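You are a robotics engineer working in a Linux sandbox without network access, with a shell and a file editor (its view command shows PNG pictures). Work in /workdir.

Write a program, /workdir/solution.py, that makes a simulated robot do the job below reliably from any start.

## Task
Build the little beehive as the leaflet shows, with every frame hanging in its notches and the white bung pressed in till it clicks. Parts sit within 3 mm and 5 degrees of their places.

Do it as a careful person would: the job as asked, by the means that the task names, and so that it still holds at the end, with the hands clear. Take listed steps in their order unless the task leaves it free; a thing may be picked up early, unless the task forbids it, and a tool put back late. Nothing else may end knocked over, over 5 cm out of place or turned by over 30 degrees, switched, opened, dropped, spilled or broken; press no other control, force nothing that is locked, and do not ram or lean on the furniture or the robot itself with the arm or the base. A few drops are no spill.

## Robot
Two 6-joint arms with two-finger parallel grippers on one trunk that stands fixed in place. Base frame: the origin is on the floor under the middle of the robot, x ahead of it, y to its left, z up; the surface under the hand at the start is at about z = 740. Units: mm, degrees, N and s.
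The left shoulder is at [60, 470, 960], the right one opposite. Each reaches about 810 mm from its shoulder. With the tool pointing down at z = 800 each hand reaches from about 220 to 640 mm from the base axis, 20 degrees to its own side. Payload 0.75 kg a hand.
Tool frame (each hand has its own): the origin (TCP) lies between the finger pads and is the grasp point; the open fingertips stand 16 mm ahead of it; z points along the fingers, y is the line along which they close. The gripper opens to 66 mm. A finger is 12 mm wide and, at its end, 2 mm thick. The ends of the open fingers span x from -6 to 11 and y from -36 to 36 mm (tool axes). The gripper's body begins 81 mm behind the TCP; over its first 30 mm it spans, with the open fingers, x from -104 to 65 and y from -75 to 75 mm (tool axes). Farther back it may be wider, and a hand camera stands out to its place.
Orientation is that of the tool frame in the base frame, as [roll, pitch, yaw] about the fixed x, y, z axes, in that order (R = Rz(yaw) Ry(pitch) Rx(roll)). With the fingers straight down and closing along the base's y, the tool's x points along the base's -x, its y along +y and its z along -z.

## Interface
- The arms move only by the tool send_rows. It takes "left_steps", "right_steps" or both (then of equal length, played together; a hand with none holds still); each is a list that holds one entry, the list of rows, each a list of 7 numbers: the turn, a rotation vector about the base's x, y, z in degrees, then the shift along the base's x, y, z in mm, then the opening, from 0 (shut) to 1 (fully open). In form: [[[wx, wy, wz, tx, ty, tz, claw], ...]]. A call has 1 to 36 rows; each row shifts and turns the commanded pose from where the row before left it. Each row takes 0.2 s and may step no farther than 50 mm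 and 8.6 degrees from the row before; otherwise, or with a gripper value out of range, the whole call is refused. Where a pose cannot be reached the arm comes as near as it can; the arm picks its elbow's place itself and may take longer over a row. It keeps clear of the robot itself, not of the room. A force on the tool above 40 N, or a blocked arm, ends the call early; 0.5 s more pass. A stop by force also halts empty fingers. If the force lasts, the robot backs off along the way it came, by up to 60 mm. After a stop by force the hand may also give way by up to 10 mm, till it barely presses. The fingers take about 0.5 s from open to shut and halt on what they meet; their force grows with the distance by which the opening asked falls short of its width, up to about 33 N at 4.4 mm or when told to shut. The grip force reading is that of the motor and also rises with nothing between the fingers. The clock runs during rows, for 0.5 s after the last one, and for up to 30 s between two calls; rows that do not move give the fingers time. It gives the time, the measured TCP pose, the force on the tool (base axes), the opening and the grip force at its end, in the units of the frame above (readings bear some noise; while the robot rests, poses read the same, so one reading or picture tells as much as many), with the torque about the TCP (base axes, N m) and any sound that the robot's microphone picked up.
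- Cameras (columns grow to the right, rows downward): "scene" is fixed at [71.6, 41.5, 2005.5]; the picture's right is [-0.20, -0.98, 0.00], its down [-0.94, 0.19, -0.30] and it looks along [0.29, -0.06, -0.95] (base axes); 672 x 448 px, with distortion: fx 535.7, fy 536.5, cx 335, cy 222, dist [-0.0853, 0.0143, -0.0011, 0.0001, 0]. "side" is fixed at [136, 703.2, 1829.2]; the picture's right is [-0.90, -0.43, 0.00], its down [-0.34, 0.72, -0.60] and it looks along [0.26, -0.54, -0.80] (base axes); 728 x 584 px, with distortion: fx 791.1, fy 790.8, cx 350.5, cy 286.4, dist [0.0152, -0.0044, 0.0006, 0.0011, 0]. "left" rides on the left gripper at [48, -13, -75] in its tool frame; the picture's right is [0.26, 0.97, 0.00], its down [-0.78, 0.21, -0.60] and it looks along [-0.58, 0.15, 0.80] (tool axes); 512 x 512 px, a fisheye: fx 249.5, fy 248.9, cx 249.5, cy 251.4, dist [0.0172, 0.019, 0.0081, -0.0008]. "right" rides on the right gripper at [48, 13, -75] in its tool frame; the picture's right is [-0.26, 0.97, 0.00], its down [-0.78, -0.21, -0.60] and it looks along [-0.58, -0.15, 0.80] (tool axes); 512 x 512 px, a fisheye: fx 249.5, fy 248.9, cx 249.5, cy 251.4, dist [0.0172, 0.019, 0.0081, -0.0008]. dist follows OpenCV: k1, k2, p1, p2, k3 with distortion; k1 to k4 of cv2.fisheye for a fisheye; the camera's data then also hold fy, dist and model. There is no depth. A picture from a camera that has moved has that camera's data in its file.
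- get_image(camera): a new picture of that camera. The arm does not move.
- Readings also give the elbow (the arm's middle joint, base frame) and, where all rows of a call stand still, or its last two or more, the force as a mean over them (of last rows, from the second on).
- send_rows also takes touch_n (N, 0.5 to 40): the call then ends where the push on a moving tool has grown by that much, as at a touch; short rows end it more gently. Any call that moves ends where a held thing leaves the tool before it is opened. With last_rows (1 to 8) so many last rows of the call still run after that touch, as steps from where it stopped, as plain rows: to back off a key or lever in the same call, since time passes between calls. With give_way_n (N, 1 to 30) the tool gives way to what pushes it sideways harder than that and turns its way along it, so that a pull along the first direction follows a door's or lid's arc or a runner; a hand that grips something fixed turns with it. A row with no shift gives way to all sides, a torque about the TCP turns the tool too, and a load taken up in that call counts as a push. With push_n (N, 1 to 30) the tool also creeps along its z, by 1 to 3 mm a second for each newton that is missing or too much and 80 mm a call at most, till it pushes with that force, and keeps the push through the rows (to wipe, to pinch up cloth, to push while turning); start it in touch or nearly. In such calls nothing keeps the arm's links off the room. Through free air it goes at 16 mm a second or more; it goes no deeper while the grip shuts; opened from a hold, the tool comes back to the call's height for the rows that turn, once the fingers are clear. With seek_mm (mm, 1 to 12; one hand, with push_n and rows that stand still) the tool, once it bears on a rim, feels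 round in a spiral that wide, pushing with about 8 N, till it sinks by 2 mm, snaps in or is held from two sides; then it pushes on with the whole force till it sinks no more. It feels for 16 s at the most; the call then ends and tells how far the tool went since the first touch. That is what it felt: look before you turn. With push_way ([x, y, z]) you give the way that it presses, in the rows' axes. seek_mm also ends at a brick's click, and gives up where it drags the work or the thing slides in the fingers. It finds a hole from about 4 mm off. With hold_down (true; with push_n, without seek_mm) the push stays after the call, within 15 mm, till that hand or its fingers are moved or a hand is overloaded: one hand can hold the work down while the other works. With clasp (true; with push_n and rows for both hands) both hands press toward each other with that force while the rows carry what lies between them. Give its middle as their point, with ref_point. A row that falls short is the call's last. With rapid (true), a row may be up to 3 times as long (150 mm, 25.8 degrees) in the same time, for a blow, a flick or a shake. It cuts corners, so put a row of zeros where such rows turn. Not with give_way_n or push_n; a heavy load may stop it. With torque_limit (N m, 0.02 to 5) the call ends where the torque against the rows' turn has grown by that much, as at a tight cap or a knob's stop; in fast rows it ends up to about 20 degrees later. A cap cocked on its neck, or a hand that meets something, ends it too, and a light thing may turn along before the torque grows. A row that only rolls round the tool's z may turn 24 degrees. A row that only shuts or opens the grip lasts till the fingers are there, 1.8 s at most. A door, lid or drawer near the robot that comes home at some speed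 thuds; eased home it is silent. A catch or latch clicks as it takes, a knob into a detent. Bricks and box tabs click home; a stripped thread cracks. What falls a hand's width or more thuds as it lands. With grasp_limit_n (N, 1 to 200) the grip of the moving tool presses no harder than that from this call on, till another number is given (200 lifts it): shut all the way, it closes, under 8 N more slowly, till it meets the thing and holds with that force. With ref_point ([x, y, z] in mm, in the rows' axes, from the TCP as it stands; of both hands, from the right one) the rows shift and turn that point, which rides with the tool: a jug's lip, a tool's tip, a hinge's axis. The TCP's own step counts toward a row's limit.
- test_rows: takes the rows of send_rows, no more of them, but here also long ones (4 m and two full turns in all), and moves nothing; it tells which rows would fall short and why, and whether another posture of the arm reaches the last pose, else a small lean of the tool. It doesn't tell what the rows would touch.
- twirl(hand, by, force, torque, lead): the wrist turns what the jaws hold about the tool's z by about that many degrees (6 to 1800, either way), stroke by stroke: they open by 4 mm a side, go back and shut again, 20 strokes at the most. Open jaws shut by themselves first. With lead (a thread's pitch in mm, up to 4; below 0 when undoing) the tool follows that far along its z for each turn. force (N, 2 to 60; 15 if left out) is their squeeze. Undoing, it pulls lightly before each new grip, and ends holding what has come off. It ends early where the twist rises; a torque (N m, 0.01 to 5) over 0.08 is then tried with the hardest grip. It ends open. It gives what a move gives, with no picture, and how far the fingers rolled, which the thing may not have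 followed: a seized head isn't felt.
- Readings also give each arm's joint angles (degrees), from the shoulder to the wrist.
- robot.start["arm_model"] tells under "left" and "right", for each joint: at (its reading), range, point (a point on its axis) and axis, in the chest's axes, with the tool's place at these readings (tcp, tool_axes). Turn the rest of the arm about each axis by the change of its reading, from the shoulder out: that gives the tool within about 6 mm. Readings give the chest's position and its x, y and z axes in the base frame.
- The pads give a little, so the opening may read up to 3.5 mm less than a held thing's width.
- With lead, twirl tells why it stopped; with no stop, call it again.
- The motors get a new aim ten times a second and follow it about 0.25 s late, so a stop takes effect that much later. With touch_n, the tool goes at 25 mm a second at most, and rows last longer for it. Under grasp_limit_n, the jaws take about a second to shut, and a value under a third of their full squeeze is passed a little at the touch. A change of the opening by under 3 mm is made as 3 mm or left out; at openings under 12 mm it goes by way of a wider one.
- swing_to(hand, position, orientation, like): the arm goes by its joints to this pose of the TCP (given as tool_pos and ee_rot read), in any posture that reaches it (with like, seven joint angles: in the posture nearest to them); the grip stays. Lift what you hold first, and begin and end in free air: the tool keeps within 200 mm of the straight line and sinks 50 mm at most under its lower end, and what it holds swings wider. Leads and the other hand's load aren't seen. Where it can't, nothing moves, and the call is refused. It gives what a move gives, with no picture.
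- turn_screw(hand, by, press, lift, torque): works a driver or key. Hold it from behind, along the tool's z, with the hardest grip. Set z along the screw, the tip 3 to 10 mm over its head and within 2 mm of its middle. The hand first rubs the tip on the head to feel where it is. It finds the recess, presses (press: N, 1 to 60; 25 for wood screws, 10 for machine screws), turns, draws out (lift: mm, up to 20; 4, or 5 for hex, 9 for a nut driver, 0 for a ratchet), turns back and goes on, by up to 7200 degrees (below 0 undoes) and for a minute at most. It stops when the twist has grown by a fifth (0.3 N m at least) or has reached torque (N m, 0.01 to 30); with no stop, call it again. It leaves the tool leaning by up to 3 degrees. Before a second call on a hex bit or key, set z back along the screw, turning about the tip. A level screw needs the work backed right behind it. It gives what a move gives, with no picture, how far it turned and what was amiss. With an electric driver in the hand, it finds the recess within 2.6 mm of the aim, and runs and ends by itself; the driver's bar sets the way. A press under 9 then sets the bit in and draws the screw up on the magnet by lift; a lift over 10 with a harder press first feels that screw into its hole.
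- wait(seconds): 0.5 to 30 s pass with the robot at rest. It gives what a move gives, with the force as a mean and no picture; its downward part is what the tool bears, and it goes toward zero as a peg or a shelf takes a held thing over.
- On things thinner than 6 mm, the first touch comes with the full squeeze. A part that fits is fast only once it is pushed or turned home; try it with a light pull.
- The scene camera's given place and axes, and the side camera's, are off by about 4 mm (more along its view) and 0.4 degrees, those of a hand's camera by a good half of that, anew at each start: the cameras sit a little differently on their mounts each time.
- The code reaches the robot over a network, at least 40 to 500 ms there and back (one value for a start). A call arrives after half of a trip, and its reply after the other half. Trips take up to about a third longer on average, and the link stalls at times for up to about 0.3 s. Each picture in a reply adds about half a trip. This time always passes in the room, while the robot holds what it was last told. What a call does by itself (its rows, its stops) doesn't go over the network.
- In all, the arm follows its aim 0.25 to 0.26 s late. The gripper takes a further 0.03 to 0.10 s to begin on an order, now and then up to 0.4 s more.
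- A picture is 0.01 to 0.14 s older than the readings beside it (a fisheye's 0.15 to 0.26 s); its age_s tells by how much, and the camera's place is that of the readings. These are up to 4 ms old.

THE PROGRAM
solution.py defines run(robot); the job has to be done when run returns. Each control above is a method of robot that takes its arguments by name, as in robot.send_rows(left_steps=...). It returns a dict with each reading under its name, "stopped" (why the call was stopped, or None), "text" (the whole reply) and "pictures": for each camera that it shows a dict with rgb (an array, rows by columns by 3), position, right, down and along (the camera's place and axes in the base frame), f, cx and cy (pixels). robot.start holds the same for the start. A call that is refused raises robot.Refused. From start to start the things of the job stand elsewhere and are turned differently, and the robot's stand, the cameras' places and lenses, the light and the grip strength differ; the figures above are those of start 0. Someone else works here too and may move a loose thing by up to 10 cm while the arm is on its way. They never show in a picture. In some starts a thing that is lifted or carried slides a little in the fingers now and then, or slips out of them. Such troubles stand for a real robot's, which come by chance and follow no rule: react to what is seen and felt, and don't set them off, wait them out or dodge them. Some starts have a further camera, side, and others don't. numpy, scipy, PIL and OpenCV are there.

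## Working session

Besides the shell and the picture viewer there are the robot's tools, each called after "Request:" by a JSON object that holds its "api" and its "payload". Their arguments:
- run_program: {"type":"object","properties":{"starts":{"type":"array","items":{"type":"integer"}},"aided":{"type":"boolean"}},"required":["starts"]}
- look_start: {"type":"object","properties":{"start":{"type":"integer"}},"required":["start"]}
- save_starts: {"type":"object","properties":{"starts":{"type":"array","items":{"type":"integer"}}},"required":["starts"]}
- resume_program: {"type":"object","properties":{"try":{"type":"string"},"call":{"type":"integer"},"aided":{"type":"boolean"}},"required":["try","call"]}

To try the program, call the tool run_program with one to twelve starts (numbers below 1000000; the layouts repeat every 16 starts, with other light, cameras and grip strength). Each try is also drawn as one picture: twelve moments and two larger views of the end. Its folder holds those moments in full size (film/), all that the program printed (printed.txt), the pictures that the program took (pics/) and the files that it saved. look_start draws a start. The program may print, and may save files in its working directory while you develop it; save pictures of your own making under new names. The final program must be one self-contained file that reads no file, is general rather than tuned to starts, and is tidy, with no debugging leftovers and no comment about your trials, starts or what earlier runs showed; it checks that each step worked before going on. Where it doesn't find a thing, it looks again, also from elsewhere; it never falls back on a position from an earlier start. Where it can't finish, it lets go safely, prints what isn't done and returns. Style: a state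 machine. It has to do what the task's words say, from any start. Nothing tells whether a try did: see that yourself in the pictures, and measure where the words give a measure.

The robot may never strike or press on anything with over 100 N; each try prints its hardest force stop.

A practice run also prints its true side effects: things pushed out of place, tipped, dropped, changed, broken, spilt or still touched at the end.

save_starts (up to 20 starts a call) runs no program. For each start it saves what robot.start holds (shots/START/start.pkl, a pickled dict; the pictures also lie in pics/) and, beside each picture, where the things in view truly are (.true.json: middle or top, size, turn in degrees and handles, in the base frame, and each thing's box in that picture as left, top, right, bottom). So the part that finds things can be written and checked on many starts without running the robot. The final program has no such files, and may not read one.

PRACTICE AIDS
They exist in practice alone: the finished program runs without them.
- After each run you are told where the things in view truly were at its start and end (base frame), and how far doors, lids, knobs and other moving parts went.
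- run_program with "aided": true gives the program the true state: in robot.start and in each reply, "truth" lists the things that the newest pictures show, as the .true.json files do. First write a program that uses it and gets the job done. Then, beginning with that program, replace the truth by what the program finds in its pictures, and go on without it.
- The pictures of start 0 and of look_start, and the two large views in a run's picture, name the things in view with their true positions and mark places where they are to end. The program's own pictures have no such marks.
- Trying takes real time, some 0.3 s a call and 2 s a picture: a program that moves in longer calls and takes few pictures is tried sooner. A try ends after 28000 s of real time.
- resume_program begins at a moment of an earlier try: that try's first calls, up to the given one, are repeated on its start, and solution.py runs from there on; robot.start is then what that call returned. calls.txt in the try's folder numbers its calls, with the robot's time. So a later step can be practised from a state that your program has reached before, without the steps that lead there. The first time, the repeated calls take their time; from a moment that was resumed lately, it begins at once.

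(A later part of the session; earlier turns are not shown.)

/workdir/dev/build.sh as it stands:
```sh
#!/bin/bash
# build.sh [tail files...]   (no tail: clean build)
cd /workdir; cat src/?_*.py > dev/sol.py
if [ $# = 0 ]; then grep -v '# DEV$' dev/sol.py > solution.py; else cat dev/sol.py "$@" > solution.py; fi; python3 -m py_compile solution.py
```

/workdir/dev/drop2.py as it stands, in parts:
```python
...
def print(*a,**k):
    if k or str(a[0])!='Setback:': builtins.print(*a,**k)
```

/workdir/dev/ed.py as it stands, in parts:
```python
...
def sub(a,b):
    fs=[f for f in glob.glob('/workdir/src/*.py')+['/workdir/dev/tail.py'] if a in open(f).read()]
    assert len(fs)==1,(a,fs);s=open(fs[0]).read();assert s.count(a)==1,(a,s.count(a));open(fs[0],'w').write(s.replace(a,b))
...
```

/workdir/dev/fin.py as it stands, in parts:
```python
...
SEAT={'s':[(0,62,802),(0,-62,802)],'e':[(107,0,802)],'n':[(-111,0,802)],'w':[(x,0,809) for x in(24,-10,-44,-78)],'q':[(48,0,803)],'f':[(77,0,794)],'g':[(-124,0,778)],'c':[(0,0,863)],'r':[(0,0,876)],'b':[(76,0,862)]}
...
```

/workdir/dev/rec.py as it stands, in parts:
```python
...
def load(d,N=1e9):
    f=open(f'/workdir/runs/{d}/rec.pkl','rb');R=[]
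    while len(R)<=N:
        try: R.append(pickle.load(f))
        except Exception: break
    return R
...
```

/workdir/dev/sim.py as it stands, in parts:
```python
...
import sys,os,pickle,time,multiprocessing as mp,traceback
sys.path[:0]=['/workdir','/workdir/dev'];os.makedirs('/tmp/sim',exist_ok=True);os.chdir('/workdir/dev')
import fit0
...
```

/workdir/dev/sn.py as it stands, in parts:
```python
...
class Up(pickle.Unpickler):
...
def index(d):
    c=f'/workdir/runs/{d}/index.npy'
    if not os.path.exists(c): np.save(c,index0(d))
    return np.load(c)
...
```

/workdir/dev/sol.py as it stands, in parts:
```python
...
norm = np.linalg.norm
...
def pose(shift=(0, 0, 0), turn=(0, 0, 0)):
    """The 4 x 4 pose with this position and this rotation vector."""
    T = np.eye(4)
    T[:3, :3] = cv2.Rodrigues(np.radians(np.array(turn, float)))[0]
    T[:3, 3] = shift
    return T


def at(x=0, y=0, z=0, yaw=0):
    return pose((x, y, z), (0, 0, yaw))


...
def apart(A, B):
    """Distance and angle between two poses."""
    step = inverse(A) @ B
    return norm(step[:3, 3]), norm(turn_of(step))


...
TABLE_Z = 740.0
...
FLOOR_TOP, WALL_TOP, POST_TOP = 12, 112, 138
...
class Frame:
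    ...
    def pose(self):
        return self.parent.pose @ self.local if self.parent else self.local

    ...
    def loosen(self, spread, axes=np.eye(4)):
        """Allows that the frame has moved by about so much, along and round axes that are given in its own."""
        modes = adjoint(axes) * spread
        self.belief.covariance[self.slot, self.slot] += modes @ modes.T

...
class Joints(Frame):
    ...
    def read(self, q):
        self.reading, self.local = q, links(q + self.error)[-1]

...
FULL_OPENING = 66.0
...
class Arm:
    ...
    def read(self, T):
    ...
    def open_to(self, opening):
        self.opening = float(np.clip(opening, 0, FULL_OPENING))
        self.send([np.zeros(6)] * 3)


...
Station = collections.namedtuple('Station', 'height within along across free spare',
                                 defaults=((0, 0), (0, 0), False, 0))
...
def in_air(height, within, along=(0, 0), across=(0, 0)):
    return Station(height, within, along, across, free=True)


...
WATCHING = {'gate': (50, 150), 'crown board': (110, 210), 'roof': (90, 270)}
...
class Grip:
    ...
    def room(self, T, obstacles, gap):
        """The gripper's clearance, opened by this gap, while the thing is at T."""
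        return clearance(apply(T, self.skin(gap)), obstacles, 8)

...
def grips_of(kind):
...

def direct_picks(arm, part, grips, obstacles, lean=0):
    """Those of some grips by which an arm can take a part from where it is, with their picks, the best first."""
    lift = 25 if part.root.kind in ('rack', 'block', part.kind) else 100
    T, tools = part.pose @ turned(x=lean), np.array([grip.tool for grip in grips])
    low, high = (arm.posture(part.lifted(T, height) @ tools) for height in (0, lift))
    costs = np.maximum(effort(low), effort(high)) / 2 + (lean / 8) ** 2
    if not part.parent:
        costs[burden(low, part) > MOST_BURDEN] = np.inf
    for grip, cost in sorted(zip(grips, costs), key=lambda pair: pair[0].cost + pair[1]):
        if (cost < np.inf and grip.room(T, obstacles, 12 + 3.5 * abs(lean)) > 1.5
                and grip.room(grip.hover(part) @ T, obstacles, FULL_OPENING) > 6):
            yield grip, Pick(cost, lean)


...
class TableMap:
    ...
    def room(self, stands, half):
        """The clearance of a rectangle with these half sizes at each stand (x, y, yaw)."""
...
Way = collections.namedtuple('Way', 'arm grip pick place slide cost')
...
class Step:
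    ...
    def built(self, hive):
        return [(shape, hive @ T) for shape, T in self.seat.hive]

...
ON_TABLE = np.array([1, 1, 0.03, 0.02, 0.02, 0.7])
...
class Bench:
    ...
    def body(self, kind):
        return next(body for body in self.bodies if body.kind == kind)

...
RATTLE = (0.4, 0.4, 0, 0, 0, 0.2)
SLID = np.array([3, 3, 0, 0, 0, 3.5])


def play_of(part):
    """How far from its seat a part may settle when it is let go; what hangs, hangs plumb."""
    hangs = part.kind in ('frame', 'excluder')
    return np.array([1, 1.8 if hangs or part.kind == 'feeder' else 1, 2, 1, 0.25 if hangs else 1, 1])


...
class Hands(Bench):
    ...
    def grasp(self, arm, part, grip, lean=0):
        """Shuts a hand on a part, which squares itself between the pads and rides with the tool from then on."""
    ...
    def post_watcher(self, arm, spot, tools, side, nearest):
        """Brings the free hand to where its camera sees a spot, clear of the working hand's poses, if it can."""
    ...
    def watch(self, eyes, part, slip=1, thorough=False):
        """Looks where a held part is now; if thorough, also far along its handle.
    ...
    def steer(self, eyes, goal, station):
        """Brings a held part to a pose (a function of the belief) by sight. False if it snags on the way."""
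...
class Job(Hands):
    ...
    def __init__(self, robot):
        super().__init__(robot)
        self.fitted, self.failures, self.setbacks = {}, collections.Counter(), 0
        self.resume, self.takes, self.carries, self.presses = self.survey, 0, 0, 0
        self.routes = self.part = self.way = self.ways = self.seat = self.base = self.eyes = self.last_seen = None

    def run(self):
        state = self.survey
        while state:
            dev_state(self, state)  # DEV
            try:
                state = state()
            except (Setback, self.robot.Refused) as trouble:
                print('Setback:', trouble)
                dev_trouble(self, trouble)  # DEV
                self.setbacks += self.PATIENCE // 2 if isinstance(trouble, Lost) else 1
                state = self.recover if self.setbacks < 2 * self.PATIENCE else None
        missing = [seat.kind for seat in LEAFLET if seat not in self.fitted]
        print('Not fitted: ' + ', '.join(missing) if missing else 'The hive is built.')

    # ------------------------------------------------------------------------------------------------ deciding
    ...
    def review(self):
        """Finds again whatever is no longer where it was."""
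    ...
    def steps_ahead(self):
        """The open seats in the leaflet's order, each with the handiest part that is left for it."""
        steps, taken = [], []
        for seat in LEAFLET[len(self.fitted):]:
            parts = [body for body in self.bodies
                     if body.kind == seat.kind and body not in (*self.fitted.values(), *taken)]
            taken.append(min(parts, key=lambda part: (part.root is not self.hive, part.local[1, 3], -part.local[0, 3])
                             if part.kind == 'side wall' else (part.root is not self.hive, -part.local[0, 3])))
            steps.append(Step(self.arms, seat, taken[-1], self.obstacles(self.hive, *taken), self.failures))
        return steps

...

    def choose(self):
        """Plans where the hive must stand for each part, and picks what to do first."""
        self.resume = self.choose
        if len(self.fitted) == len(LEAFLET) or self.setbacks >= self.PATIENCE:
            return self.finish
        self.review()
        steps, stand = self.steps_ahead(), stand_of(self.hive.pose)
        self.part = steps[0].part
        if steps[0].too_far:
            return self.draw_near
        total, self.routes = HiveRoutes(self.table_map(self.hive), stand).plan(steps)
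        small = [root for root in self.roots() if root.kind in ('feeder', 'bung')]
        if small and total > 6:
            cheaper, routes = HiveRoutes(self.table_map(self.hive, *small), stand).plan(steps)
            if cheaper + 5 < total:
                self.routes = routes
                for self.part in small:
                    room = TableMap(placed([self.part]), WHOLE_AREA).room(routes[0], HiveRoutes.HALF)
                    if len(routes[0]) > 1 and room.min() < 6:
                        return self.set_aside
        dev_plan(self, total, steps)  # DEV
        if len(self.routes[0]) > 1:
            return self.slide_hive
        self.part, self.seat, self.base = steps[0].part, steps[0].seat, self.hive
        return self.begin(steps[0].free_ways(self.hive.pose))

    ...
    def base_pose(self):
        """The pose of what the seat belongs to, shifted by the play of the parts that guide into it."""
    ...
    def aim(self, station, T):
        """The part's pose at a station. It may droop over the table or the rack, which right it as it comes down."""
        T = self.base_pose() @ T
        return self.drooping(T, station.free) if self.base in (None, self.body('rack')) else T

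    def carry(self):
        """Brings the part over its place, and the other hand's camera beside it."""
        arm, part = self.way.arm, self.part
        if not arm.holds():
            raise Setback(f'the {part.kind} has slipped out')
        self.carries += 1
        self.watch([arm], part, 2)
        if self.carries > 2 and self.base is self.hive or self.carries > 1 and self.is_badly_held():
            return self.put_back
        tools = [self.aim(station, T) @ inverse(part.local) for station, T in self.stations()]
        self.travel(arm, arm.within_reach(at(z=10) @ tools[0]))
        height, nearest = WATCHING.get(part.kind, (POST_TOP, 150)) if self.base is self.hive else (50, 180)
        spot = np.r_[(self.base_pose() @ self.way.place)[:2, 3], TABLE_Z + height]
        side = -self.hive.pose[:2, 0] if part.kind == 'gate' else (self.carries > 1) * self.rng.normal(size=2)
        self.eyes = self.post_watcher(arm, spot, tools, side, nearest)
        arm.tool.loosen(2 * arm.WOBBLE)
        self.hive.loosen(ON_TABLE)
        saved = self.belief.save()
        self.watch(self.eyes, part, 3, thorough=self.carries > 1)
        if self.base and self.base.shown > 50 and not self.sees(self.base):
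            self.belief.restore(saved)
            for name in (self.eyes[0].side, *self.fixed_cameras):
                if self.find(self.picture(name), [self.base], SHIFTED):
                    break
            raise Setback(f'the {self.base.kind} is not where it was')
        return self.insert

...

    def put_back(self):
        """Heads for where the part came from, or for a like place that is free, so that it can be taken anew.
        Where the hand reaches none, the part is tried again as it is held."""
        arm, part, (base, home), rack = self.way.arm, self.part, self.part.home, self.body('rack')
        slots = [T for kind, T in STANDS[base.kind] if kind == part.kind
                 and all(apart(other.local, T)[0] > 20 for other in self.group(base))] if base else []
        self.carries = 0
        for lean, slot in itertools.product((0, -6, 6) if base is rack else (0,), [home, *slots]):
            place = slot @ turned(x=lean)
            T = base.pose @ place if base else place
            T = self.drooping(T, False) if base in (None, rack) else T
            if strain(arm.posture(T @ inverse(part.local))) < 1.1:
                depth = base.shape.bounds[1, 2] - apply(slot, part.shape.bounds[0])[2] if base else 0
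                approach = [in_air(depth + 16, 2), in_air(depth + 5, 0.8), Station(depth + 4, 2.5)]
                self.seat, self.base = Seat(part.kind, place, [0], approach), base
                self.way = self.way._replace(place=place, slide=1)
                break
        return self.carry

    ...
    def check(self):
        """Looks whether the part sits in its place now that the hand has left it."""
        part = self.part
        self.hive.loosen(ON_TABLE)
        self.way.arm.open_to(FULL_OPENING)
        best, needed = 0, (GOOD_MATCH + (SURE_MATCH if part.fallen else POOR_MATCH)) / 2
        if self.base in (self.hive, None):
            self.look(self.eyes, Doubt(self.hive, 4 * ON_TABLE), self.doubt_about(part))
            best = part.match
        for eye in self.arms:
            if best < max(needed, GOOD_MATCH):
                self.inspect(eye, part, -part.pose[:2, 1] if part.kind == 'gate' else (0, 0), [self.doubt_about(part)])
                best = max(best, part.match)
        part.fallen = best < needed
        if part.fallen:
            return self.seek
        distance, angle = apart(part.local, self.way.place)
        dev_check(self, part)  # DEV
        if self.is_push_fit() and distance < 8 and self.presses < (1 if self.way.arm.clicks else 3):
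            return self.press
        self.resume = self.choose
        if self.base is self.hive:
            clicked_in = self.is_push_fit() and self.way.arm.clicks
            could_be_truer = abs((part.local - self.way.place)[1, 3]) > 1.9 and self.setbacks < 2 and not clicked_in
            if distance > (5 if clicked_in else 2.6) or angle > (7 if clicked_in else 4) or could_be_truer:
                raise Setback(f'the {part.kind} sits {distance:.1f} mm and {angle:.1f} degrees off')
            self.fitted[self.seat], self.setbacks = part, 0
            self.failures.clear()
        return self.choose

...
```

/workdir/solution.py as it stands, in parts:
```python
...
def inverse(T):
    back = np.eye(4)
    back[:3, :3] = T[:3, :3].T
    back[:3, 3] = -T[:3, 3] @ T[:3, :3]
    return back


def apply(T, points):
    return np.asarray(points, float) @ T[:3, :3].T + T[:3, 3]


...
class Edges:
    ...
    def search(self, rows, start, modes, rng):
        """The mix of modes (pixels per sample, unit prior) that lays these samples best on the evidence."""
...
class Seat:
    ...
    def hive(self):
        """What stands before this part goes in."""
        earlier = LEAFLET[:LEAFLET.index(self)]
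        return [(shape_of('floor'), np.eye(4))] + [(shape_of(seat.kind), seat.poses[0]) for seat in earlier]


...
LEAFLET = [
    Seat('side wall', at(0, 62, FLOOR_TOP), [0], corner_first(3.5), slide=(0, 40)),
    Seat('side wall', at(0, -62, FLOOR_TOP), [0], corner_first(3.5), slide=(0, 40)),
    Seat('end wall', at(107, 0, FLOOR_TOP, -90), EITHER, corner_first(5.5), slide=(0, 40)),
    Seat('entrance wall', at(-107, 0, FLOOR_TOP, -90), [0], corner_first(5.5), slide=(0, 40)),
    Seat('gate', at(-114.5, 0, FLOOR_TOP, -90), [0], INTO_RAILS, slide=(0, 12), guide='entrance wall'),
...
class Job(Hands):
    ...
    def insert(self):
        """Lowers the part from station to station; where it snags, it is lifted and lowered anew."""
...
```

```bash
cd /workdir/dev; cat fin.py; ls ../runs/050_start300 | grep -v pkl; cat ../runs/050_start300/printed.txt | cut -c1-200
```

```text
"""fin.py file : each line 'start | kind x y z yaw; ...'"""
import sys,numpy as np
SEAT={'s':[(0,62,802),(0,-62,802)],'e':[(107,0,802)],'n':[(-111,0,802)],'w':[(x,0,809) for x in(24,-10,-44,-78)],'q':[(48,0,803)],'f':[(77,0,794)],'g':[(-124,0,778)],'c':[(0,0,863)],'r':[(0,0,876)],'b':[(76,0,862)]}
YAW={'s':(0,360),'e':(-90,180),'n':(-90,360),'w':(0,180),'q':(0,180),'f':(0,180),'g':(-90,360),'c':(0,360),'r':(0,180),'b':(0,1)}
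N={'s':2,'w':4}
for line in open(sys.argv[1]):
    s,rest=line.split('|');it=[(p.split()[0],*map(float,p.split()[1:])) for p in rest.split(';')]
    _,x,y,z,a=it[0];c,sn=np.cos(np.radians(a)),np.sin(np.radians(a));o=np.array([x+20*c,y+20*sn]);worst=(0,'');wa=(0,'')
    for k,x,y,z,b in it[1:]:
        d=np.array([x,y])-o;p=np.array([c*d[0]+sn*d[1],-sn*d[0]+c*d[1],z]);e=min(np.linalg.norm(p-q) for q in SEAT[k]);worst=max(worst,(round(float(e),1),k))
        m=YAW[k][1];wa=max(wa,(abs((b-a-YAW[k][0]+m/2)%m-m/2),k))
    print(s,'worst mm',worst,'deg',wa,'not listed:',[k for k in SEAT if sum(i[0]==k for i in it[1:])<N.get(k,1)])
calls.txt
film
film.png
log.txt
pics
printed.txt
solution.py
Setback: the gate does not go in
Setback: the gate does not go in
Setback: the gate does not go in
Setback: the gate does not go in
Setback: the right arm stopped: stopped in row 6 (right hand): the held thing left the tool; the commanded pose is now the measured one
The hive is built.
```

```bash
cd /workdir/dev; cat > /tmp/f50 <<'E'
289|h 518 30 809 -105;s 574 -4 802 -105;s 453 26 802 -105;n 542 118 802 165;w 533 87 809 -104;w 524 54 809 -104;w 516 20 809 -104;w 507 -12 809 -105;q 500 -36 803 -104;f 494 -65 794 75;g 545 130 778 165;c 514 11 863 -105;r 515 11 876 75
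290|h 497 -23 809 9;s 508 41 802 9;s 527 -81 802 9;e 623 -3 802 -81;n 408 -38 802 -81;w 441 -31 809 -171;w 474 -27 809 -171;w 508 -22 809 -171;w 541 -13 809 -171;q 565 -11 803 -170;f 593 -6 794 9;g 395 -40 778 -81;c 516 -20 863 9;r 518 -20 876 9;b 591 -9 862 -55
291|h 442 0 809 -114;s 490 -44 802 -114;s 377 7 802 -114;e 390 -115 802 -24;n 479 83 802 156;w 465 52 809 -114;w 452 22 809 -114;w 439 -9 809 -114;w 423 -39 809 -114;q 413 -63 803 -114;f 402 -88 794 66;c 435 -17 863 -114;r 434 -18 876 66;b 404 -87 862 41
292|h 407 4 809 -109;s 459 -36 802 -109;s 341 4 802 -109;e 366 -117 802 -19;n 436 90 802 161;w 425 59 809 -109;w 414 25 809 -109;w 404 -7 809 -109;w 391 -38 809 -108;q 382 -62 803 -109;f 374 -88 794 -109;g 440 103 778 161;c 400 -15 863 -109;r 401 -15 876 71;b 376 -87 862 -41
293|h 466 -31 809 -107;s 520 -67 802 -107;s 401 -31 802 -107;e 429 -152 802 163;n 494 56 802 163;w 484 25 809 -107;w 474 -6 809 -107;w 462 -38 809 -107;w 454 -71 809 -107;q 445 -95 803 -107;f 437 -123 794 -107;c 461 -50 863 -107;r 460 -49 876 73;b 439 -122 862 -68
294|h 474 65 809 -119;s 520 19 802 -119;s 410 77 802 -119;e 414 -46 802 -29;n 518 145 802 151;w 472 56 809 -118;w 453 27 809 -118;q 443 4 803 -118;f 429 -20 794 61;g 525 157 778 151;c 466 48 863 -119;r 467 48 876 -119;b 429 -18 862 139
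295|h 458 -81 809 6;s 472 -17 802 6;s 486 -140 802 6;e 584 -67 802 -84;n 367 -91 802 -84;w 401 -88 809 -174;w 435 -82 809 -174;w 503 -75 809 -173;q 527 -73 803 -174;f 554 -71 794 -174;g 354 -92 778 -84;c 478 -79 863 6;r 478 -79 876 6;b 554 -70 862 -168
296|h 506 -17 809 -100;s 564 -47 802 -100;s 441 -27 802 -100;e 484 -142 802 -10;n 521 73 802 170;w 517 39 809 -100;w 511 6 809 -99;w 505 -27 809 -99;w 498 -60 809 -99;q 493 -83 803 -99;f 491 -112 794 -100;g 524 86 778 170;c 503 -37 863 -100;r 503 -36 876 80;b 490 -112 862 -135
297|h 479 37 809 -98;s 537 9 802 -98;s 414 25 802 -98;e 461 -89 802 -8;n 491 127 802 172;w 486 94 809 -97;w 483 61 809 -98;w 477 27 809 -98;w 473 -7 809 -97;q 469 -31 803 -97;f 466 -60 794 82;g 492 140 778 172;c 477 17 863 -98;r 477 17 876 -98
298|h 475 60 809 -104;s 531 26 802 -104;s 410 55 802 -104;e 444 -63 802 -14;n 496 149 802 166;w 489 116 809 -103;w 481 83 809 -103;w 472 50 809 -103;w 465 18 809 -103;q 460 -7 803 -103;f 450 -35 794 76;c 471 42 863 -104;r 471 41 876 -104
299|h 514 -41 809 -126;s 553 -94 802 -126;s 453 -20 802 -126;e 439 -144 802 -36;n 568 32 802 144;w 550 6 809 -126;w 529 -21 809 -126;w 509 -49 809 -126;w 490 -76 809 -126;q 475 -96 803 -126;f 458 -119 794 54;g 575 43 778 144;c 503 -57 863 -126;r 503 -58 876 54;b 458 -118 862 -56
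300|h 536 -52 809 -107;s 471 -54 802 -107;e 500 -173 802 163;q 518 -119 803 74;c 531 -70 863 -107;r 532 -70 876 -106;b 509 -143 862 -93
E
python3 fin.py /tmp/f50; grep -h "CHECK frame\|CHECK excl" ../runs/050_start290/log.txt ../runs/050_start294/log.txt
```

```text
289 worst mm (2.2, 'r') deg (1.0, 'w') not listed: ['e', 'b']
290 worst mm (3.2, 'w') deg (1.0, 'q') not listed: []
291 worst mm (1.7, 'c') deg (0.0, 'w') not listed: ['g']
292 worst mm (3.3, 'q') deg (1.0, 'w') not listed: []
293 worst mm (2.8, 'w') deg (0.0, 'w') not listed: ['g']
294 worst mm (2.9, 'w') deg (1.0, 'w') not listed: ['w']
295 worst mm (1.9, 'w') deg (1.0, 'w') not listed: ['w']
296 worst mm (1.9, 'f') deg (1.0, 'w') not listed: []
297 worst mm (1.5, 'g') deg (1.0, 'w') not listed: ['b']
298 worst mm (1.8, 'q') deg (1.0, 'w') not listed: ['g', 'b']
299 worst mm (2.0, 'w') deg (0.0, 'w') not listed: []
300 worst mm (2.7, 'q') deg (1.0, 'r') not listed: ['s', 'n', 'w', 'f', 'g']
505 t864 CHECK excluder [-0.4  0.3  0.2 -0.1  0.0 -0.3] 
548 t930 CHECK frame [-0.4 -1.7  0.5  0.0  0.1 -0.4] 
612 t1041 CHECK frame [-0.5  0.4  0.6 -0.0  0.1  0.4] 
654 t1110 CHECK frame [-0.4  0.1  0.4  0.0 -0.0  0.5] 
695 t1177 CHECK frame [-1.3 -0.3  0.1 -0.2  0.0  0.2] 
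453 t733 CHECK excluder [ 0.0  1.6 -0.3 -0.2 -0.0  0.8] 
494 t793 CHECK frame [ 0.7 -0.3  0.4  0.1  0.1  0.3] 
550 t879 CHECK frame [-0.4  1.3  0.1  0.2  0.0  0.4] 
589 t935 CHECK frame [-0.0  0.7  0.3 -0.2  0.1  0.6] 
629 t994 CHECK frame [-0.4 -0.7  0.3 -0.2  0.0  0.7] 
```

```bash
cd /workdir; sed -n '/^TABLE_Z/,/^}/p' src/b_kit.py | head -70; cat > dev/fin2.py <<'E'
import sys,numpy as np,collections
from scipy.optimize import least_squares
exec(open('/workdir/dev/fin.py').read().split('for line')[0])
R=collections.defaultdict(list)
SIG={'h':(.3,.3),'s':(.6,.5),'e':(.5,.6),'n':(.6,.6),'c':(.8,.8),'r':(.9,.9),'b':(.9,.9),'g':(.8,.8),'w':(.8,9),'q':(.9,9),'f':(1.5,9)}
for f in sys.argv[1:]:
  for line in open(f):
    s,rest=line.split('|');it=[(p.split()[0],*map(float,p.split()[1:])) for p in rest.split(';')];SEAT['h']=[(-20,0,809)]
    def res(v):
        c,sn=np.cos(np.radians(v[2])),np.sin(np.radians(v[2]));o=[]
        for k,x,y,z,b in it:
            d=np.array([x,y])-v[:2];p=np.array([c*d[0]+sn*d[1],-sn*d[0]+c*d[1],z]);o.append(min((p-q for q in SEAT[k]),key=np.linalg.norm))
        return np.array(o)
    a=it[0][4];v=least_squares(lambda v:np.r_[(res(v)[:,:2]/[SIG[i[0]] for i in it]).ravel(),(v[2]-a)/.3],[it[0][1]+20*np.cos(np.radians(a)),it[0][2]+20*np.sin(np.radians(a)),a]).x
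    r=res(v);n=np.linalg.norm(r,axis=1);print(s,'worst %.1f'%n.max(),it[n.argmax()][0],r[n.argmax()].round(1))
    for i,x in zip(it,r): R[i[0]].append(x)
for k,v in R.items(): print(k,len(v),np.mean(v,0).round(1),np.std(v,0).round(1))
E
python3 dev/fin2.py /tmp/f50
```

```text
TABLE_Z = 740.0

# Colours from shade to full light, in a picture that is balanced on the table's middle colour.
PALETTE = {
    'table': ((140, 108, 75), (200, 165, 120), (222, 193, 150)),
    'pine': ((160, 127, 90), (213, 182, 137), (230, 203, 160)),
    'lime': ((130, 100, 65), (223, 194, 152), (255, 235, 200)),
    'cedar': ((77, 44, 25), (154, 102, 67), (210, 158, 118)),
    'walnut': ((26, 14, 9), (99, 64, 44), (160, 118, 92)),
    'wax': ((35, 22, 4), (100, 72, 22), (212, 177, 69)),
    'yellow': ((120, 85, 18), (222, 190, 67), (252, 228, 102)),
    'orange': ((35, 8, 3), (177, 88, 31), (248, 165, 85)),
    'red': ((86, 19, 11), (184, 58, 49), (225, 110, 103)),
    'green': ((25, 40, 14), (55, 105, 52), (105, 178, 110)),
    'bottle': ((30, 48, 31), (46, 72, 50), (72, 104, 78)),
    'blue': ((36, 60, 90), (61, 104, 152), (112, 166, 220)),
    'white': ((120, 113, 100), (197, 191, 179), (270, 272, 265)),
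    'zinc': ((140, 143, 150), (190, 196, 203), (221, 228, 236)),
    'steel': ((70, 50, 15), (150, 118, 40), (200, 190, 170)),
    'robot': ((10, 10, 10), (40, 40, 40), (80, 80, 82)),
}
289 worst 1.6 r [-0.6  1.5  0. ]
290 worst 3.2 w [0.6 3.2 0. ]
291 worst 1.6 c [-1.5  0.6  0. ]
292 worst 3.1 q [ 2.  -2.3  0. ]
293 worst 2.4 w [-1.4 -2.   0. ]
294 worst 2.3 w [-0.6  2.2  0. ]
295 worst 1.6 w [0.7 1.4 0. ]
296 worst 1.8 q [-0.8 -1.6  0. ]
297 worst 1.1 w [-0.5  1.   0. ]
298 worst 2.1 f [ 1.3 -1.6  0. ]
299 worst 1.6 w [-1.3  1.   0. ]
300 worst 2.4 q [1.6 1.8 0. ]
h 12 [ 0.1 -0.1  0. ] [0.4 0.2 0. ]
s 23 [ 0.2 -0.   0. ] [0.6 0.3 0. ]
n 11 [-0. -0.  0.] [0.4 0.5 0. ]
w 41 [-0.   0.2  0. ] [0.7 1.  0. ]
q 12 [ 0.7 -0.   0. ] [0.8 1.4 0. ]
f 11 [0.1 0.  0. ] [0.7 1.1 0. ]
g 8 [-0.2 -0.1  0. ] [0.6 0.5 0. ]
c 12 [-0.6  0.4  0. ] [0.6 0.4 0. ]
r 12 [-0.4  0.6  0. ] [0.6 0.7 0. ]
e 11 [-0.1 -0.1  0. ] [0.4 0.3 0. ]
b 9 [-0.5  0.2  0. ] [0.6 0.5 0. ]
```

```bash
cd /workdir; sed -n '/^}/,$p' src/b_kit.py | sed -n 2,75p; grep -h "CHECK" runs/050_start292/log.txt; grep -h "== slide\|== take" runs/050_start292/log.txt runs/050_start290/log.txt| cut -c1-50 | awk '{printf "%s:%s%s ", $1,$4,$5}'
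```

```text
# How much more than wood's these colours vary when seen from near by.
SHEEN = {'wax': 1.3, 'yellow': 1.7, 'orange': 2, 'red': 2.2, 'green': 2.2, 'blue': 1.6, 'white': 1.5, 'steel': 2.5}
MATERIALS = list(PALETTE)
BACKGROUND = len(MATERIALS)

FRAME_NOTCHES = (24, -10, -44, -78)
EXCLUDER_NOTCH, HOLE_X = 48, 76
FLOOR_TOP, WALL_TOP, POST_TOP = 12, 112, 138


def box(material, x, y, z, mirror='', round_=False):
    """A box (or upright cylinder) and its mirror images. Each span is (from, to) or a half width."""
    boxes = [np.array([(-v, v) if np.isscalar(v) else sorted(v) for v in (x, y, z)], float)]
    for axis in map('xy'.index, mirror):
        boxes += [np.where(np.arange(3)[:, None] == axis, -b[:, ::-1], b) for b in boxes]
    return [(MATERIALS.index(material) if material else BACKGROUND, b, round_) for b in boxes]


def side_wall():
    notches = [(x, 9.9) for x in FRAME_NOTCHES] + [(EXCLUDER_NOTCH, 4.9)]
    ends = sorted([-100.4, 100.4] + [x + side * half for x, half in notches for side in (-1, 1)])
    return [box('white', 100.4, 5, (0, 91.6))] + [box('white', ends[i:i + 2], 5, (91.6, 100)) for i in range(0, 12, 2)]


def wall_rack():
    def rails(x, y, mirror=''):
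        return [box('walnut', x, (y + side * 5.8, y + side * 11.9), (8, 19.6), mirror) for side in (-1, 1)]
    return [box('walnut', 124, 74.3, (0, 8)), *rails(124, 0), *rails(124, 52),
            *rails((16, 31), -52, 'x'), *rails((105, 120), -52, 'x')]


POST = (FLOOR_TOP, POST_TOP - 0.6)
MODELS = {
    'floor': [box('pine', (-158.8, 118.7), 73.7, (1.5, FLOOR_TOP)),
              box('cedar', (95.3, 118.7), (67.6, 73.7), POST, 'xy'),
              box('cedar', (112.6, 118.7), (50.3, 67.6), POST, 'xy'),
              box('cedar', (101.4, 112.6), (56.4, 67.6), POST, 'xy'),
              box('cedar', (95.3, 101.4), (50.3, 56.4), POST, 'xy'),
              box('pine', (54.7, 58.6), 40, (FLOOR_TOP, FLOOR_TOP + 5)),
              box('yellow', (-157, -123.3), 50, (FLOOR_TOP, FLOOR_TOP + 0.3))],
    'side wall': side_wall(),
    'end wall': [box('blue', 56, 5, (0, 100))],
    'entrance wall': [box('yellow', 56, 5, (12, 100)), box('yellow', (15.5, 56), 5, (0, 12), 'x'),
                      box('steel', (20.7, 24.8), (-10, -5), (0, 35), 'x'),
                      box('steel', (16, 24.8), (-12.4, -10), (0, 35), 'x')],
    'gate': [box('red', 19.8, 2, (0, 52)), box('red', 11.6, (-21, -2), (40.2, 51.5)),
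             box('robot', 5.5, (-2.05, 0), (0, 6.5))],
    'feeder': [box('orange', (14.1, 16.6), 53.7, (0, 84), 'x'), box('orange', 14.1, (51.5, 53.7), (0, 84), 'y'),
               box('orange', 14.1, 5.7, (68, 84)), box('orange', 14.1, 51.5, (0, 3))],
    'excluder': [box('green', 4, 67, (-8, 0)), box('green', 1.5, 54.7, (-98, -8))],
    'frame': [box('lime', 9.1, 67, (-8, 0)), box('lime', 7.7, (46, 52.6), (-85, -8), 'y'),
              box('lime', 4.7, 46, (-85, -78.5)), box('wax', 2, 46, (-78.5, -8))],
    'crown board': [box('walnut', 112, 49, (0, 5.8)), box('walnut', 94, (49, 67), (0, 5.8), 'y'),
                    box('lime', 29.4, 7.9, (5.8, 21.6)), box(None, (65, 87), 11, (5, 5.85), round_=True)],
    'bung': [box('white', 15, 15, (6.5, 19.6), round_=True), box('white', 10.2, 10.2, (0.2, 6.5), round_=True)],
    'roof': [box('bottle', (121, 127.5), 82.7, (0, 26.4), 'x'), box('bottle', 121, (76, 82.7), (0, 26.4), 'y'),
             box('zinc', 127.5, 82.7, (26.4, 36.7)), box('cedar', 44, 8.4, (36.7, 54.7))],
    'rack': wall_rack(),
    'cradle': [box('walnut', 114.5, 66.7, (0, 7.5)), box('walnut', 114.5, (57.3, 66.7), (86.2, 102), 'y'),
               box('walnut', (100, 114.5), (57.3, 66.7), (7.5, 86.2), 'xy')],
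    'block': [box('walnut', 57.4, 30, (0, 2.5)), box('walnut', (2.5, 57.4), 30, (2.5, 18)),
              box('walnut', (-57.4, 2.5), (2.6, 11.6), (2.5, 25.8), 'y')],
    'leaflet': [box('white', (0, 298), 209, (-2, 0))],
    'table': [box('table', (100, 1200), 1200, (TABLE_Z - 100, TABLE_Z))],
    'trunk': [box('robot', 135, 560, (0, 930))],
}


class Shape:
    """A union of boxes and upright cylinders, with sample points on its edges and faces."""
    EDGE_STEP = 2.5

    def __init__(self, groups):
        materials, spans, rounds = zip(*itertools.chain(*groups))
96 t191 CHECK side wall [-0.4  0.3 -0.1 -0.0 -0.5 -0.3] 
167 t306 CHECK side wall [-0.2 -0.4  0.0 -0.0 -0.0 -0.0] 
220 t388 CHECK end wall [-0.0  0.4  0.6  0.3 -0.0 -0.4] 
293 t515 CHECK entrance wall [-0.0 -0.0  0.1  0.1 -0.1 -0.2] 
353 t609 CHECK gate [ 0.3  0.0 -0.6  0.4  0.4 -0.1] 
400 t690 CHECK feeder [-0.1 -0.6  0.9  0.3  0.3  0.4] 
441 t765 CHECK excluder [-0.5 -0.7 -0.7 -0.3 -0.0  0.3] 
475 t816 CHECK frame [ 0.0  0.3 -0.3 -0.1  0.0  0.3] 
516 t877 CHECK frame [ 0.5  0.3 -0.4  0.3  0.0 -0.0] 
551 t934 CHECK frame [ 0.8 -0.3  0.0 -0.1  0.1  0.3] 
593 t1001 CHECK frame [-0.0 -0.9  0.2 -0.1  0.0  0.6] 
648 t1100 CHECK crown board [-0.5  0.4  0.5 -0.1  0.1 -0.1] 
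702 t1195 CHECK bung [ 0.0 -0.6  0.3 -0.1 -0.1  0.0] 
726 t1237 CHECK bung [ 0.0 -0.3  0.2 -0.8 -0.3 -0.0] 
768 t1312 CHECK roof [ 0.5 -0.0  0.9 -0.0 -0.0  0.2] 
17:slide_hiveside 37:takeside 97:slide_hiveside 117:takeside 168:takeend 221:slide_hiveentrance 242:takeentrance 294:takegate 354:takefeeder 401:takeexcluder 442:takeframe 476:takeframe 517:takeframe 552:takeframe 594:takecrown 608:takecrown 649:takebung 727:takeroof 19:slide_hiveside 42:takeside 97:takefeeder 129:slide_hiveside 153:takeside 208:slide_hiveend 233:slide_hiveend 256:takeend 309:takeentrance 367:takegate 419:takefeeder 465:takeexcluder 506:takeframe 549:slide_hiveframe 571:takeframe 613:takeframe 655:takeframe 696:takecrown 748:takebung 854:takeroof 
```

```bash
cd /workdir/dev; cat sn.py; cat > hang.py <<'E'
import sys,glob,os,re
os.makedirs('/tmp/sim',exist_ok=True);os.chdir('/tmp/sim');sys.path.insert(0,'/workdir')
import solution as S
from solution import *
from scipy.optimize import least_squares
exec(open('/workdir/dev/fin.py').read().split('for line')[0])
SIG={'h':(.3,.3),'s':(.6,.5),'e':(.5,.6),'n':(.6,.6),'c':(.8,.8),'r':(.9,.9),'b':(.9,.9),'g':(.8,.8),'w':(.8,9),'q':(.9,9),'f':(1.5,9)}
SEAT['h']=[(-20,0,809)];rows=[]
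for line in open(sys.argv[2]):
    s,rest=line.split('|');it=[(p.split()[0],*map(float,p.split()[1:])) for p in rest.split(';')]
    def loc(v):
        c,sn=np.cos(np.radians(v[2])),np.sin(np.radians(v[2]));return [np.array([c*(x-v[0])+sn*(y-v[1]),-sn*(x-v[0])+c*(y-v[1]),z]) for k,x,y,z,b in it]
    res=lambda v:np.array([min((p-q for q in SEAT[i[0]]),key=norm) for p,i in zip(loc(v),it)])
    a=it[0][4];v=least_squares(lambda v:np.r_[(res(v)[:,:2]/[SIG[i[0]] for i in it]).ravel(),(v[2]-a)/.3],[it[0][1]+20*np.cos(np.radians(a)),it[0][2]+20*np.sin(np.radians(a)),a]).x
    fs=sorted([f for f in glob.glob(f'/workdir/runs/{sys.argv[1]}_start{s}/*.pkl') if re.search(r'/(release|choose|finish)\d',f)],key=lambda f:f[-8:]);H={}
    for f in fs:
        J=Up(open(f,'rb')).load()
        if 'release' in f and J.seat in LEAFLET[6:11]: H[LEAFLET.index(J.seat)]=[apply(inverse(J.hive.pose)@J.part.pose,(0,0,0))[:2],apply(inverse(J.hive.pose)@J.part.pose,(0,0,-45))[:2]]
        elif 'choose' in f:
            for seat,p in J.fitted.items():
                if seat in LEAFLET[6:11] and len(J.fitted)<=11: H[LEAFLET.index(seat)].append(apply(p.local,(0,0,-45))[:2])
    for n,h in H.items():
        o=LEAFLET[n].poses[0][:2,3];t=[p[:2]-o for p,i in zip(loc(v),it) if i[0] in 'wq' and abs(p[0]-o[0])<5]
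        if t:
            rows.append(np.r_[n,h[0]-o,h[1]-o,h[2]-o,h[-1]-o,t[0]])
            if n==6 or abs(t[0][1])>1.3: print(s,n,'top',h[0]-o,'mid',h[1]-o,'check',h[2]-o,'last',h[-1]-o,'true',t[0])
R=np.array(rows);np.set_printoptions(precision=2)
for m in (R[:,0]==6,R[:,0]>6):
    r=R[m];print('mean',r.mean(0)[1:],'\nsd  ',r.std(0)[1:],'\ntrue-x rms',[np.sqrt(((r[:,9:11]-r[:,i:i+2])**2).mean(0)) for i in (1,3,5,7)])
E
export OMP_NUM_THREADS=1 OPENBLAS_NUM_THREADS=1; cp /tmp/f50 f50.txt; python3 hang.py 050 /workdir/dev/f50.txt
```

```text
import sys,os,pickle,functools;sys.path[:0]=['/workdir','/workdir/dev'];os.makedirs('/tmp/rp',exist_ok=True);os.chdir('/tmp/rp')
import solution as S,rec,cv2,numpy as np
from solution import *
os.chdir('/workdir/dev');S.dev_match=S.dev_snap=lambda *a:0;S.dev_find=lambda r,x:x
class Up(pickle.Unpickler):
    def persistent_load(s,p): return {'class':lambda n:getattr(S,n),'shape':S.shape_of,'seat':S.LEAFLET.__getitem__,'robot':lambda _:None}[p[0]](p[1])
def job(d,n,tag='m'): return Up(open(f'/workdir/runs/{d}/{tag}{n:04d}.pkl','rb')).load()
@functools.lru_cache(None)
def index(d):
    c=f'/workdir/runs/{d}/index.npy'
    if not os.path.exists(c): np.save(c,index0(d))
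    return np.load(c)
def index0(d):
    f=open(f'/workdir/runs/{d}/rec.pkl','rb');o=[0]*int(open(f'/workdir/runs/{d}/log.txt').read(20).split()[0])
    while True:
        o.append(f.tell())
        try: pickle.load(f)
        except Exception: return o
def call(d,n): f=open(f'/workdir/runs/{d}/rec.pkl','rb');f.seek(index(d)[n]);return pickle.load(f)
def shot(d,n):
    J=job(d,n);_,kw,r=call(d,n);c=kw['camera'];P=Picture(r['pictures'][c],J.cameras[c])
    if hasattr(J,'mask_hands'): J.mask_hands(P)
    return J,P
def draw(J,P,box=None,w=700,kinds=None,h=None):
    E=Edges.of(P,J.besides());B=J.besides()
    if box is None:
        p=E.pixel[[B[i].kind in kinds for i in E.body]] if kinds else E.pixel;c=(p.min(0)+p.max(0))/2;r=np.ptp(p,axis=0).max()/2+12;box=(*(c-r),*(c+r))
    x0,y0,x1,y1=box;k=w/(x1-x0);im=np.uint8(np.clip(np.exp(P.logs)-25,0,255))[:,:,::-1].copy();im[cv2.morphologyEx(P.hidden,cv2.MORPH_GRADIENT,np.ones((2,2)))>0]=(120,120,0)
    im=cv2.warpAffine(im,np.array([[k,0,-k*x0],[0,k,-k*y0]]),(w,h or int(round(k*(y1-y0)))),flags=cv2.INTER_CUBIC)
    for p,t in zip((E.pixel-(x0,y0))*k,E.along): cv2.line(im,np.int32((p-1.5*t)*16).tolist(),np.int32((p+1.5*t)*16).tolist(),(255,0,255) if k<2.5 else (255,255,0),1,cv2.LINE_AA,4)
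    return im
def show(A,c=2):
    c=min(c,len(A));A=list(A)+[A[0]*0]*(-len(A)%c);cv2.imwrite('/workdir/dev/a.png',np.vstack([np.hstack(A[i:i+c]) for i in range(0,len(A),c)]))
def rep(J): return ' '.join(f'{b.kind[:3]}{b.match:.1f}/{b.shown:.0f}'.replace('0.','.') for b in J.besides() if b.shown)
289 6 top [-0.7 -1.0] mid [-0.7 -1.3] check [-0.8 -2.0] last [-0.6 -2.0] true [ 0.6 -1.1]
290 6 top [ 0.4 -0.6] mid [ 0.5 -0.4] check [ 0.5 -0.2] last [0.7 0.9] true [0.6 1.4]
290 7 top [0.3 0.3] mid [0.3 0.4] check [0.5 1.7] last [0.4 2.8] true [0.6 3.2]
291 6 top [1.2 0.2] mid [1.1 0.1] check [0.9 0.2] last [1.2 0.1] true [ 1.5 -0.7]
291 7 top [ 0.7 -0.5] mid [ 0.8 -0.5] check [ 0.3 -0.3] last [ 0.4 -0.7] true [-0.5 -1.4]
292 6 top [0.4 0.1] mid [ 0.5 -0.2] check [-0.5 -0.9] last [-0.4 -1.0] true [ 2.0 -2.3]
292 7 top [ 0.3 -0.3] mid [ 0.4 -0.1] check [0.0 0.2] last [ 0.2 -0.4] true [ 0.4 -1.5]
293 6 top [-0.6  0.6] mid [-0.6  0.7] check [-0.6 -0.3] last [-0.3 -1.1] true [ 0.1 -1.5]
293 8 top [-1.2 -1.1] mid [-1.3 -1.1] check [-1.4 -1.7] last [-1.3 -1.8] true [-1.4 -2.0]
294 6 top [0.1 1.6] mid [0.1 1.6] check [0.0 1.5] last [0.1 1.5] true [1.0 1.6]
294 8 top [-0.4  1.2] mid [-0.4  1.6] check [-0.4  1.4] last [-0.4  1.5] true [-0.6  2.2]
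295 6 top [1.6 0.3] mid [1.7 0.3] check [1.4 0.6] last [1.5 0.8] true [1.2 0.4]
295 9 top [0.8 1.3] mid [0.9 1.1] check [1.2 1.2] last [1.4 1.2] true [0.7 1.4]
296 6 top [0.3 0.6] mid [0.4 0.2] check [ 0.4 -1.1] last [ 0.2 -1.4] true [-0.8 -1.6]
296 10 top [0.7 0.8] mid [0.9 0.9] check [0.7 0.7] last [0.8 0.3] true [0.9 1.4]
297 6 top [0.0 0.4] mid [0.1 0.0] check [-0.4 -0.4] last [-0.3 -0.1] true [ 0.5 -0.4]
298 6 top [0.9 1.4] mid [0.9 1.1] check [0.7 1.4] last [0.8 1.5] true [0.7 1.4]
299 6 top [-0.8  0.7] mid [-0.9  0.8] check [-1.7  0.7] last [-1.6  0.9] true [-0.3  0.7]
300 6 top [ 1.0 -1.3] mid [ 0.9 -1.6] check [ 1.3 -1.6] last [1.7 1.8] true [1.6 1.8]
mean [ 0.32  0.23  0.35  0.11  0.11 -0.18  0.24  0.17  0.72 -0.02] 
sd   [0.72 0.83 0.75 0.87 0.90 1.05 0.92 1.22 0.75 1.36] 
true-x rms [array([0.80, 1.58]), array([0.81, 1.52]), array([1.08, 1.27]), array([0.99, 0.58])]
mean [ 0.01  0.18  0.02  0.24 -0.02  0.18  0.00  0.15 -0.03  0.21] 
sd   [0.83 0.56 0.85 0.61 0.87 0.65 0.89 0.78 0.74 0.97] 
true-x rms [array([0.55, 0.72]), array([0.57, 0.70]), array([0.43, 0.60]), array([0.42, 0.52])]
```

```bash
cd /workdir/dev; rm -rf bak/src_050; cp -r ../src bak/src_050; cat ed.py; cat > /tmp/e.py <<'E'
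import sys;sys.path.insert(0,'/workdir/dev')
from ed import *
sub('''def direct_picks(arm, part, grips, obstacles, lean=0):''','''def direct_picks(arm, part, grips, obstacles, lean=0, gap=12):''')
sub('''grip.room(T, obstacles, 12 + 3.5 * abs(lean))''','''grip.room(T, obstacles, gap + 3.5 * abs(lean))''')
sub('''SLID = np.array([3, 3, 0, 0, 0, 3.5])
''','''SLID = np.array([3, 3, 0, 0, 0, 3.5])
LOOSE = ('feeder', 'excluder', 'frame')     # these have room to creep across the hive
''')
sub('''    hangs = part.kind in ('frame', 'excluder')
    return np.array([1, 1.8 if hangs or part.kind == 'feeder' else 1, 2, 1, 0.25 if hangs else 1, 1])
''','''    return np.array([1, 1.8 if part.kind in LOOSE else 1, 2, 1, 0.25 if part.kind in ('frame', 'excluder') else 1, 1])
''')
sub('''        self.fitted, self.failures, self.setbacks = {}, collections.Counter(), 0
        self.resume, self.takes, self.carries, self.presses = self.survey, 0, 0, 0
''','''        self.fitted, self.failures, self.truings = {}, collections.Counter(), collections.Counter()
        self.resume, self.setbacks, self.takes, self.carries, self.presses = self.survey, 0, 0, 0, 0
''')
sub('''        missing = [seat.kind for seat in LEAFLET if seat not in self.fitted]
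        print('Not fitted: ' + ', '.join(missing) if missing else 'The hive is built.')
''','''        missing = [seat.kind for seat in self.open_seats()]
        print('Not fitted: ' + ', '.join(missing) if missing else 'The hive is built.')

    def open_seats(self):
        return [seat for seat in LEAFLET if seat not in self.fitted]
''')
sub('''        for seat in LEAFLET[len(self.fitted):]:''','''        for seat in self.open_seats():''')
sub('''        if len(self.fitted) == len(LEAFLET) or self.setbacks >= self.PATIENCE:
            return self.finish
        self.review()
''','''        if not self.open_seats() or self.setbacks >= self.PATIENCE:
            return self.finish
        self.review()
        for self.seat, self.part in self.fitted.items():
            self.way, self.base = self.way_to_true(self.seat, self.part), self.hive
            if self.way:
                return self.true_up
''')
sub('''    def choose(self):
''','''    def way_to_true(self, seat, part):
        """How to get at a fitted part that has crept too far across the open hive; else None."""
        x, y = (part.local - seat.poses[0])[:2, 3]
        crept = part.kind in LOOSE and abs(y) > 1.2 and np.hypot(x, y) > 1.7 + 0.3 * self.truings[part]
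        if not crept or self.truings[part] > 2 or self.body('crown board').parent:
            return None
        place, obstacles = min(seat.poses, key=lambda T: apart(T, part.local)[1]), self.obstacles(part)
        ways = [Way(arm, grip, pick, place, seat.least_slide, grip.cost + pick.cost + self.failures[arm, grip])
                for arm in self.arms for grip, pick in direct_picks(arm, part, grips_of(part.kind), obstacles, gap=8)]
        return min(ways, key=lambda way: way.cost, default=None)

    def choose(self):
''')
sub('''        height, nearest = WATCHING.get(part.kind, (POST_TOP, 150)) if self.base is self.hive else (50, 180)
        spot = np.r_[(self.base_pose() @ self.way.place)[:2, 3], TABLE_Z + height]
        side = -self.hive.pose[:2, 0] if part.kind == 'gate' else (self.carries > 1) * self.rng.normal(size=2)
        self.eyes = self.post_watcher(arm, spot, tools, side, nearest)
''','''        self.post_eyes(tools)
''')
sub('''    def carry(self):
''','''    def post_eyes(self, tools):
        height, nearest = WATCHING.get(self.part.kind, (POST_TOP, 150)) if self.base is self.hive else (50, 180)
        spot = np.r_[(self.base_pose() @ self.way.place)[:2, 3], TABLE_Z + height]
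        side = -self.hive.pose[:2, 0] if self.part.kind == 'gate' else (self.carries > 1) * self.rng.normal(size=2)
        self.eyes = self.post_watcher(self.way.arm, spot, tools, side, nearest)

    def carry(self):
''')
sub('''    def put_back(self):
''','''    def true_up(self):
        """Shifts a part that has crept back to the middle, without lifting it out."""
        arm, part = self.way.arm, self.part
        self.truings[part] += 1
        self.grasp(arm, part, self.way.grip)
        self.resume, self.carries = self.carry, 0
        del self.fitted[self.seat]
        self.post_eyes([arm.tool.pose])
        self.watch(self.eyes, part, 2)
        for station in (in_air(3, 0.8), Station(0, 1)):
            self.steer(self.eyes, lambda: self.aim(station, at(z=station.height) @ self.way.place), station)
        return self.release

    def put_back(self):
''')
sub('''            could_be_truer = abs((part.local - self.way.place)[1, 3]) > 1.9 and self.setbacks < 2 and not clicked_in
            if distance > (5 if clicked_in else 2.6) or angle > (7 if clicked_in else 4) or could_be_truer:
''','''            if distance > (5 if clicked_in else 2.6) or angle > (7 if clicked_in else 4):
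''')
sub('''        self.hive.loosen(ON_TABLE)
        self.way.arm.open_to(FULL_OPENING)
''','''        self.hive.loosen(ON_TABLE)
        for other in self.fitted.values():
            other.loosen(CREEP * (other.kind in LOOSE))
        self.way.arm.open_to(FULL_OPENING)
''')
sub('''LOOSE = ('feeder',''','''CREEP = np.array([0.15, 0.5, 0, 0, 0, 0.1])
LOOSE = ('feeder',''')
E
python3 /tmp/e.py; sed -i "s/J.__dict__.setdefault('takes',0);/J.__dict__.setdefault('truings',collections.Counter());&/" rs; ./build.sh dev/tail.py; cat > tu.py <<'E'
from sn import *
import glob
for d in sorted(glob.glob('/workdir/runs/%s_start*'%sys.argv[1])):
    seen={}
    for f in sorted(glob.glob(d+'/choose*.pkl')):
        J=Up(open(f,'rb')).load();J.truings=collections.Counter()
        for seat,p in J.fitted.items():
            x,y=(p.local-seat.poses[0])[:2,3]
            if p.kind in LOOSE and abs(y)>1.2 and np.hypot(x,y)>1.7 and len(J.fitted)<12:
                w=J.way_to_true(seat,p);k=LEAFLET.index(seat)
                seen.setdefault(k,[]).append('%s/%d(%.1f,%.1f)%s'%(f[-8:-4],len(J.fitted),x,y,w and '%s%.0f'%(w.arm.side[0],np.degrees(np.arccos(-w.grip.tool[2,2])))))
    for k,v in seen.items(): print(d[-3:],k,*v)
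E
export OMP_NUM_THREADS=1 OPENBLAS_NUM_THREADS=1; python3 tu.py 050
```

```text
import glob
def sub(a,b):
    fs=[f for f in glob.glob('/workdir/src/*.py')+['/workdir/dev/tail.py'] if a in open(f).read()]
    assert len(fs)==1,(a,fs);s=open(fs[0]).read();assert s.count(a)==1,(a,s.count(a));open(fs[0],'w').write(s.replace(a,b))
def cut(a,b,new):
    fs=[f for f in glob.glob('/workdir/src/*.py')+['/workdir/dev/tail.py'] if a in open(f).read()]
    assert len(fs)==1,(a,fs);s=open(fs[0]).read();assert s.count(a)==1,(a,s.count(a));i=s.index(a);j=s.index(b,i+1) if b else len(s);open(fs[0],'w').write(s[:i]+new+s[j:])
289 6 0470/7(-0.8,-1.9)l40 0521/8(-0.8,-1.9)None 0557/9(-0.7,-1.8)None 0594/10(-0.6,-1.9)None 0640/11(-0.6,-1.9)None
290 7 0548/8(0.4,1.7)None 0570/8(0.3,2.1)None 0612/9(0.3,2.8)None 0654/10(0.2,3.0)None 0695/11(0.2,3.1)None
290 5 0654/10(0.8,1.6)None 0695/11(0.8,1.7)None
293 8 0650/9(-1.4,-1.7)r30 0697/10(-1.3,-1.8)r30 0739/11(-1.3,-1.8)r30
294 6 0629/11(0.2,1.7)None
295 7 0593/8(1.3,1.4)None 0636/9(1.3,1.5)None 0685/10(1.3,1.6)None 0727/11(1.2,1.6)None
295 9 0685/10(1.2,1.3)r10 0727/11(1.4,1.2)r10
298 6 0454/8(0.8,1.6)None 0498/9(0.8,1.6)None 0534/10(0.7,1.6)None 0579/11(0.7,1.6)None
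300 6 0851/7(1.3,-1.4)l40 1085/10(1.7,1.4)None 1106/10(1.5,1.7)None 1129/10(1.4,2.0)None 1185/11(1.6,2.0)None 1216/11(1.6,2.0)None
300 7 1085/10(1.7,1.3)None 1106/10(1.7,1.6)None 1129/10(1.7,2.0)None 1185/11(1.7,2.1)None 1216/11(1.7,2.0)None
300 5 1106/10(0.4,1.7)r10 1129/10(0.3,1.8)r10 1185/11(0.3,1.8)r10 1216/11(0.3,1.8)r10
300 8 1106/10(1.7,1.2)r40 1129/10(1.8,1.5)r40 1185/11(1.6,1.5)r40 1216/11(1.6,1.5)r40
```

```bash
cd /workdir/dev; ./ev 050_start300 140; ./ev 050_start293 140
```

```text
## 050_start300
488 t852 TROUBLE the gate does not go in
550 t951 TROUBLE the gate does not go in
600 t1035 TROUBLE the gate does not go in
650 t1111 TROUBLE the gate does not go in
690 t1177 CHECK gate [-0.4 -3.2 -0.3 2.1 -0.5 -0.3] 
1201 t2010 TROUBLE the right arm stopped: stopped in row 6 (right hand): the held thing left the tool; 
1214 t2039 TRACE crown board 0.91 [ 400.2 -401.6 750.9] z [-0 0 1] yaw -87 tilt 0 []
1216 t2054 TRACE crown board 0.9 [ 400.2 -401.8 750.9] z [-0 0 1] yaw -87 tilt 0 []
1217 t2054 == take crown board right grip [12.2 -0 26.4] tilt 20 lean 0 slide 0 cost 0.1
1263 t2126 CHECK crown board [ 0.3 -0.5 0.1 0.1 -0.1 0.2] 
## 050_start293
211 t440 TROUBLE the left arm stopped: stopped in row 5 (left hand): the held thing left the tool; 
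219 t452 CHECK end wall [-10.5 0.9 -0.2 9.3 -0 0.1] 
509 t940 TROUBLE the left arm stopped: stopped in row 4 (left hand): the held thing left the tool; 
517 t957 CHECK excluder [-0.6 -1.2 -1.4 -0.2 -0 -0.4] 
```

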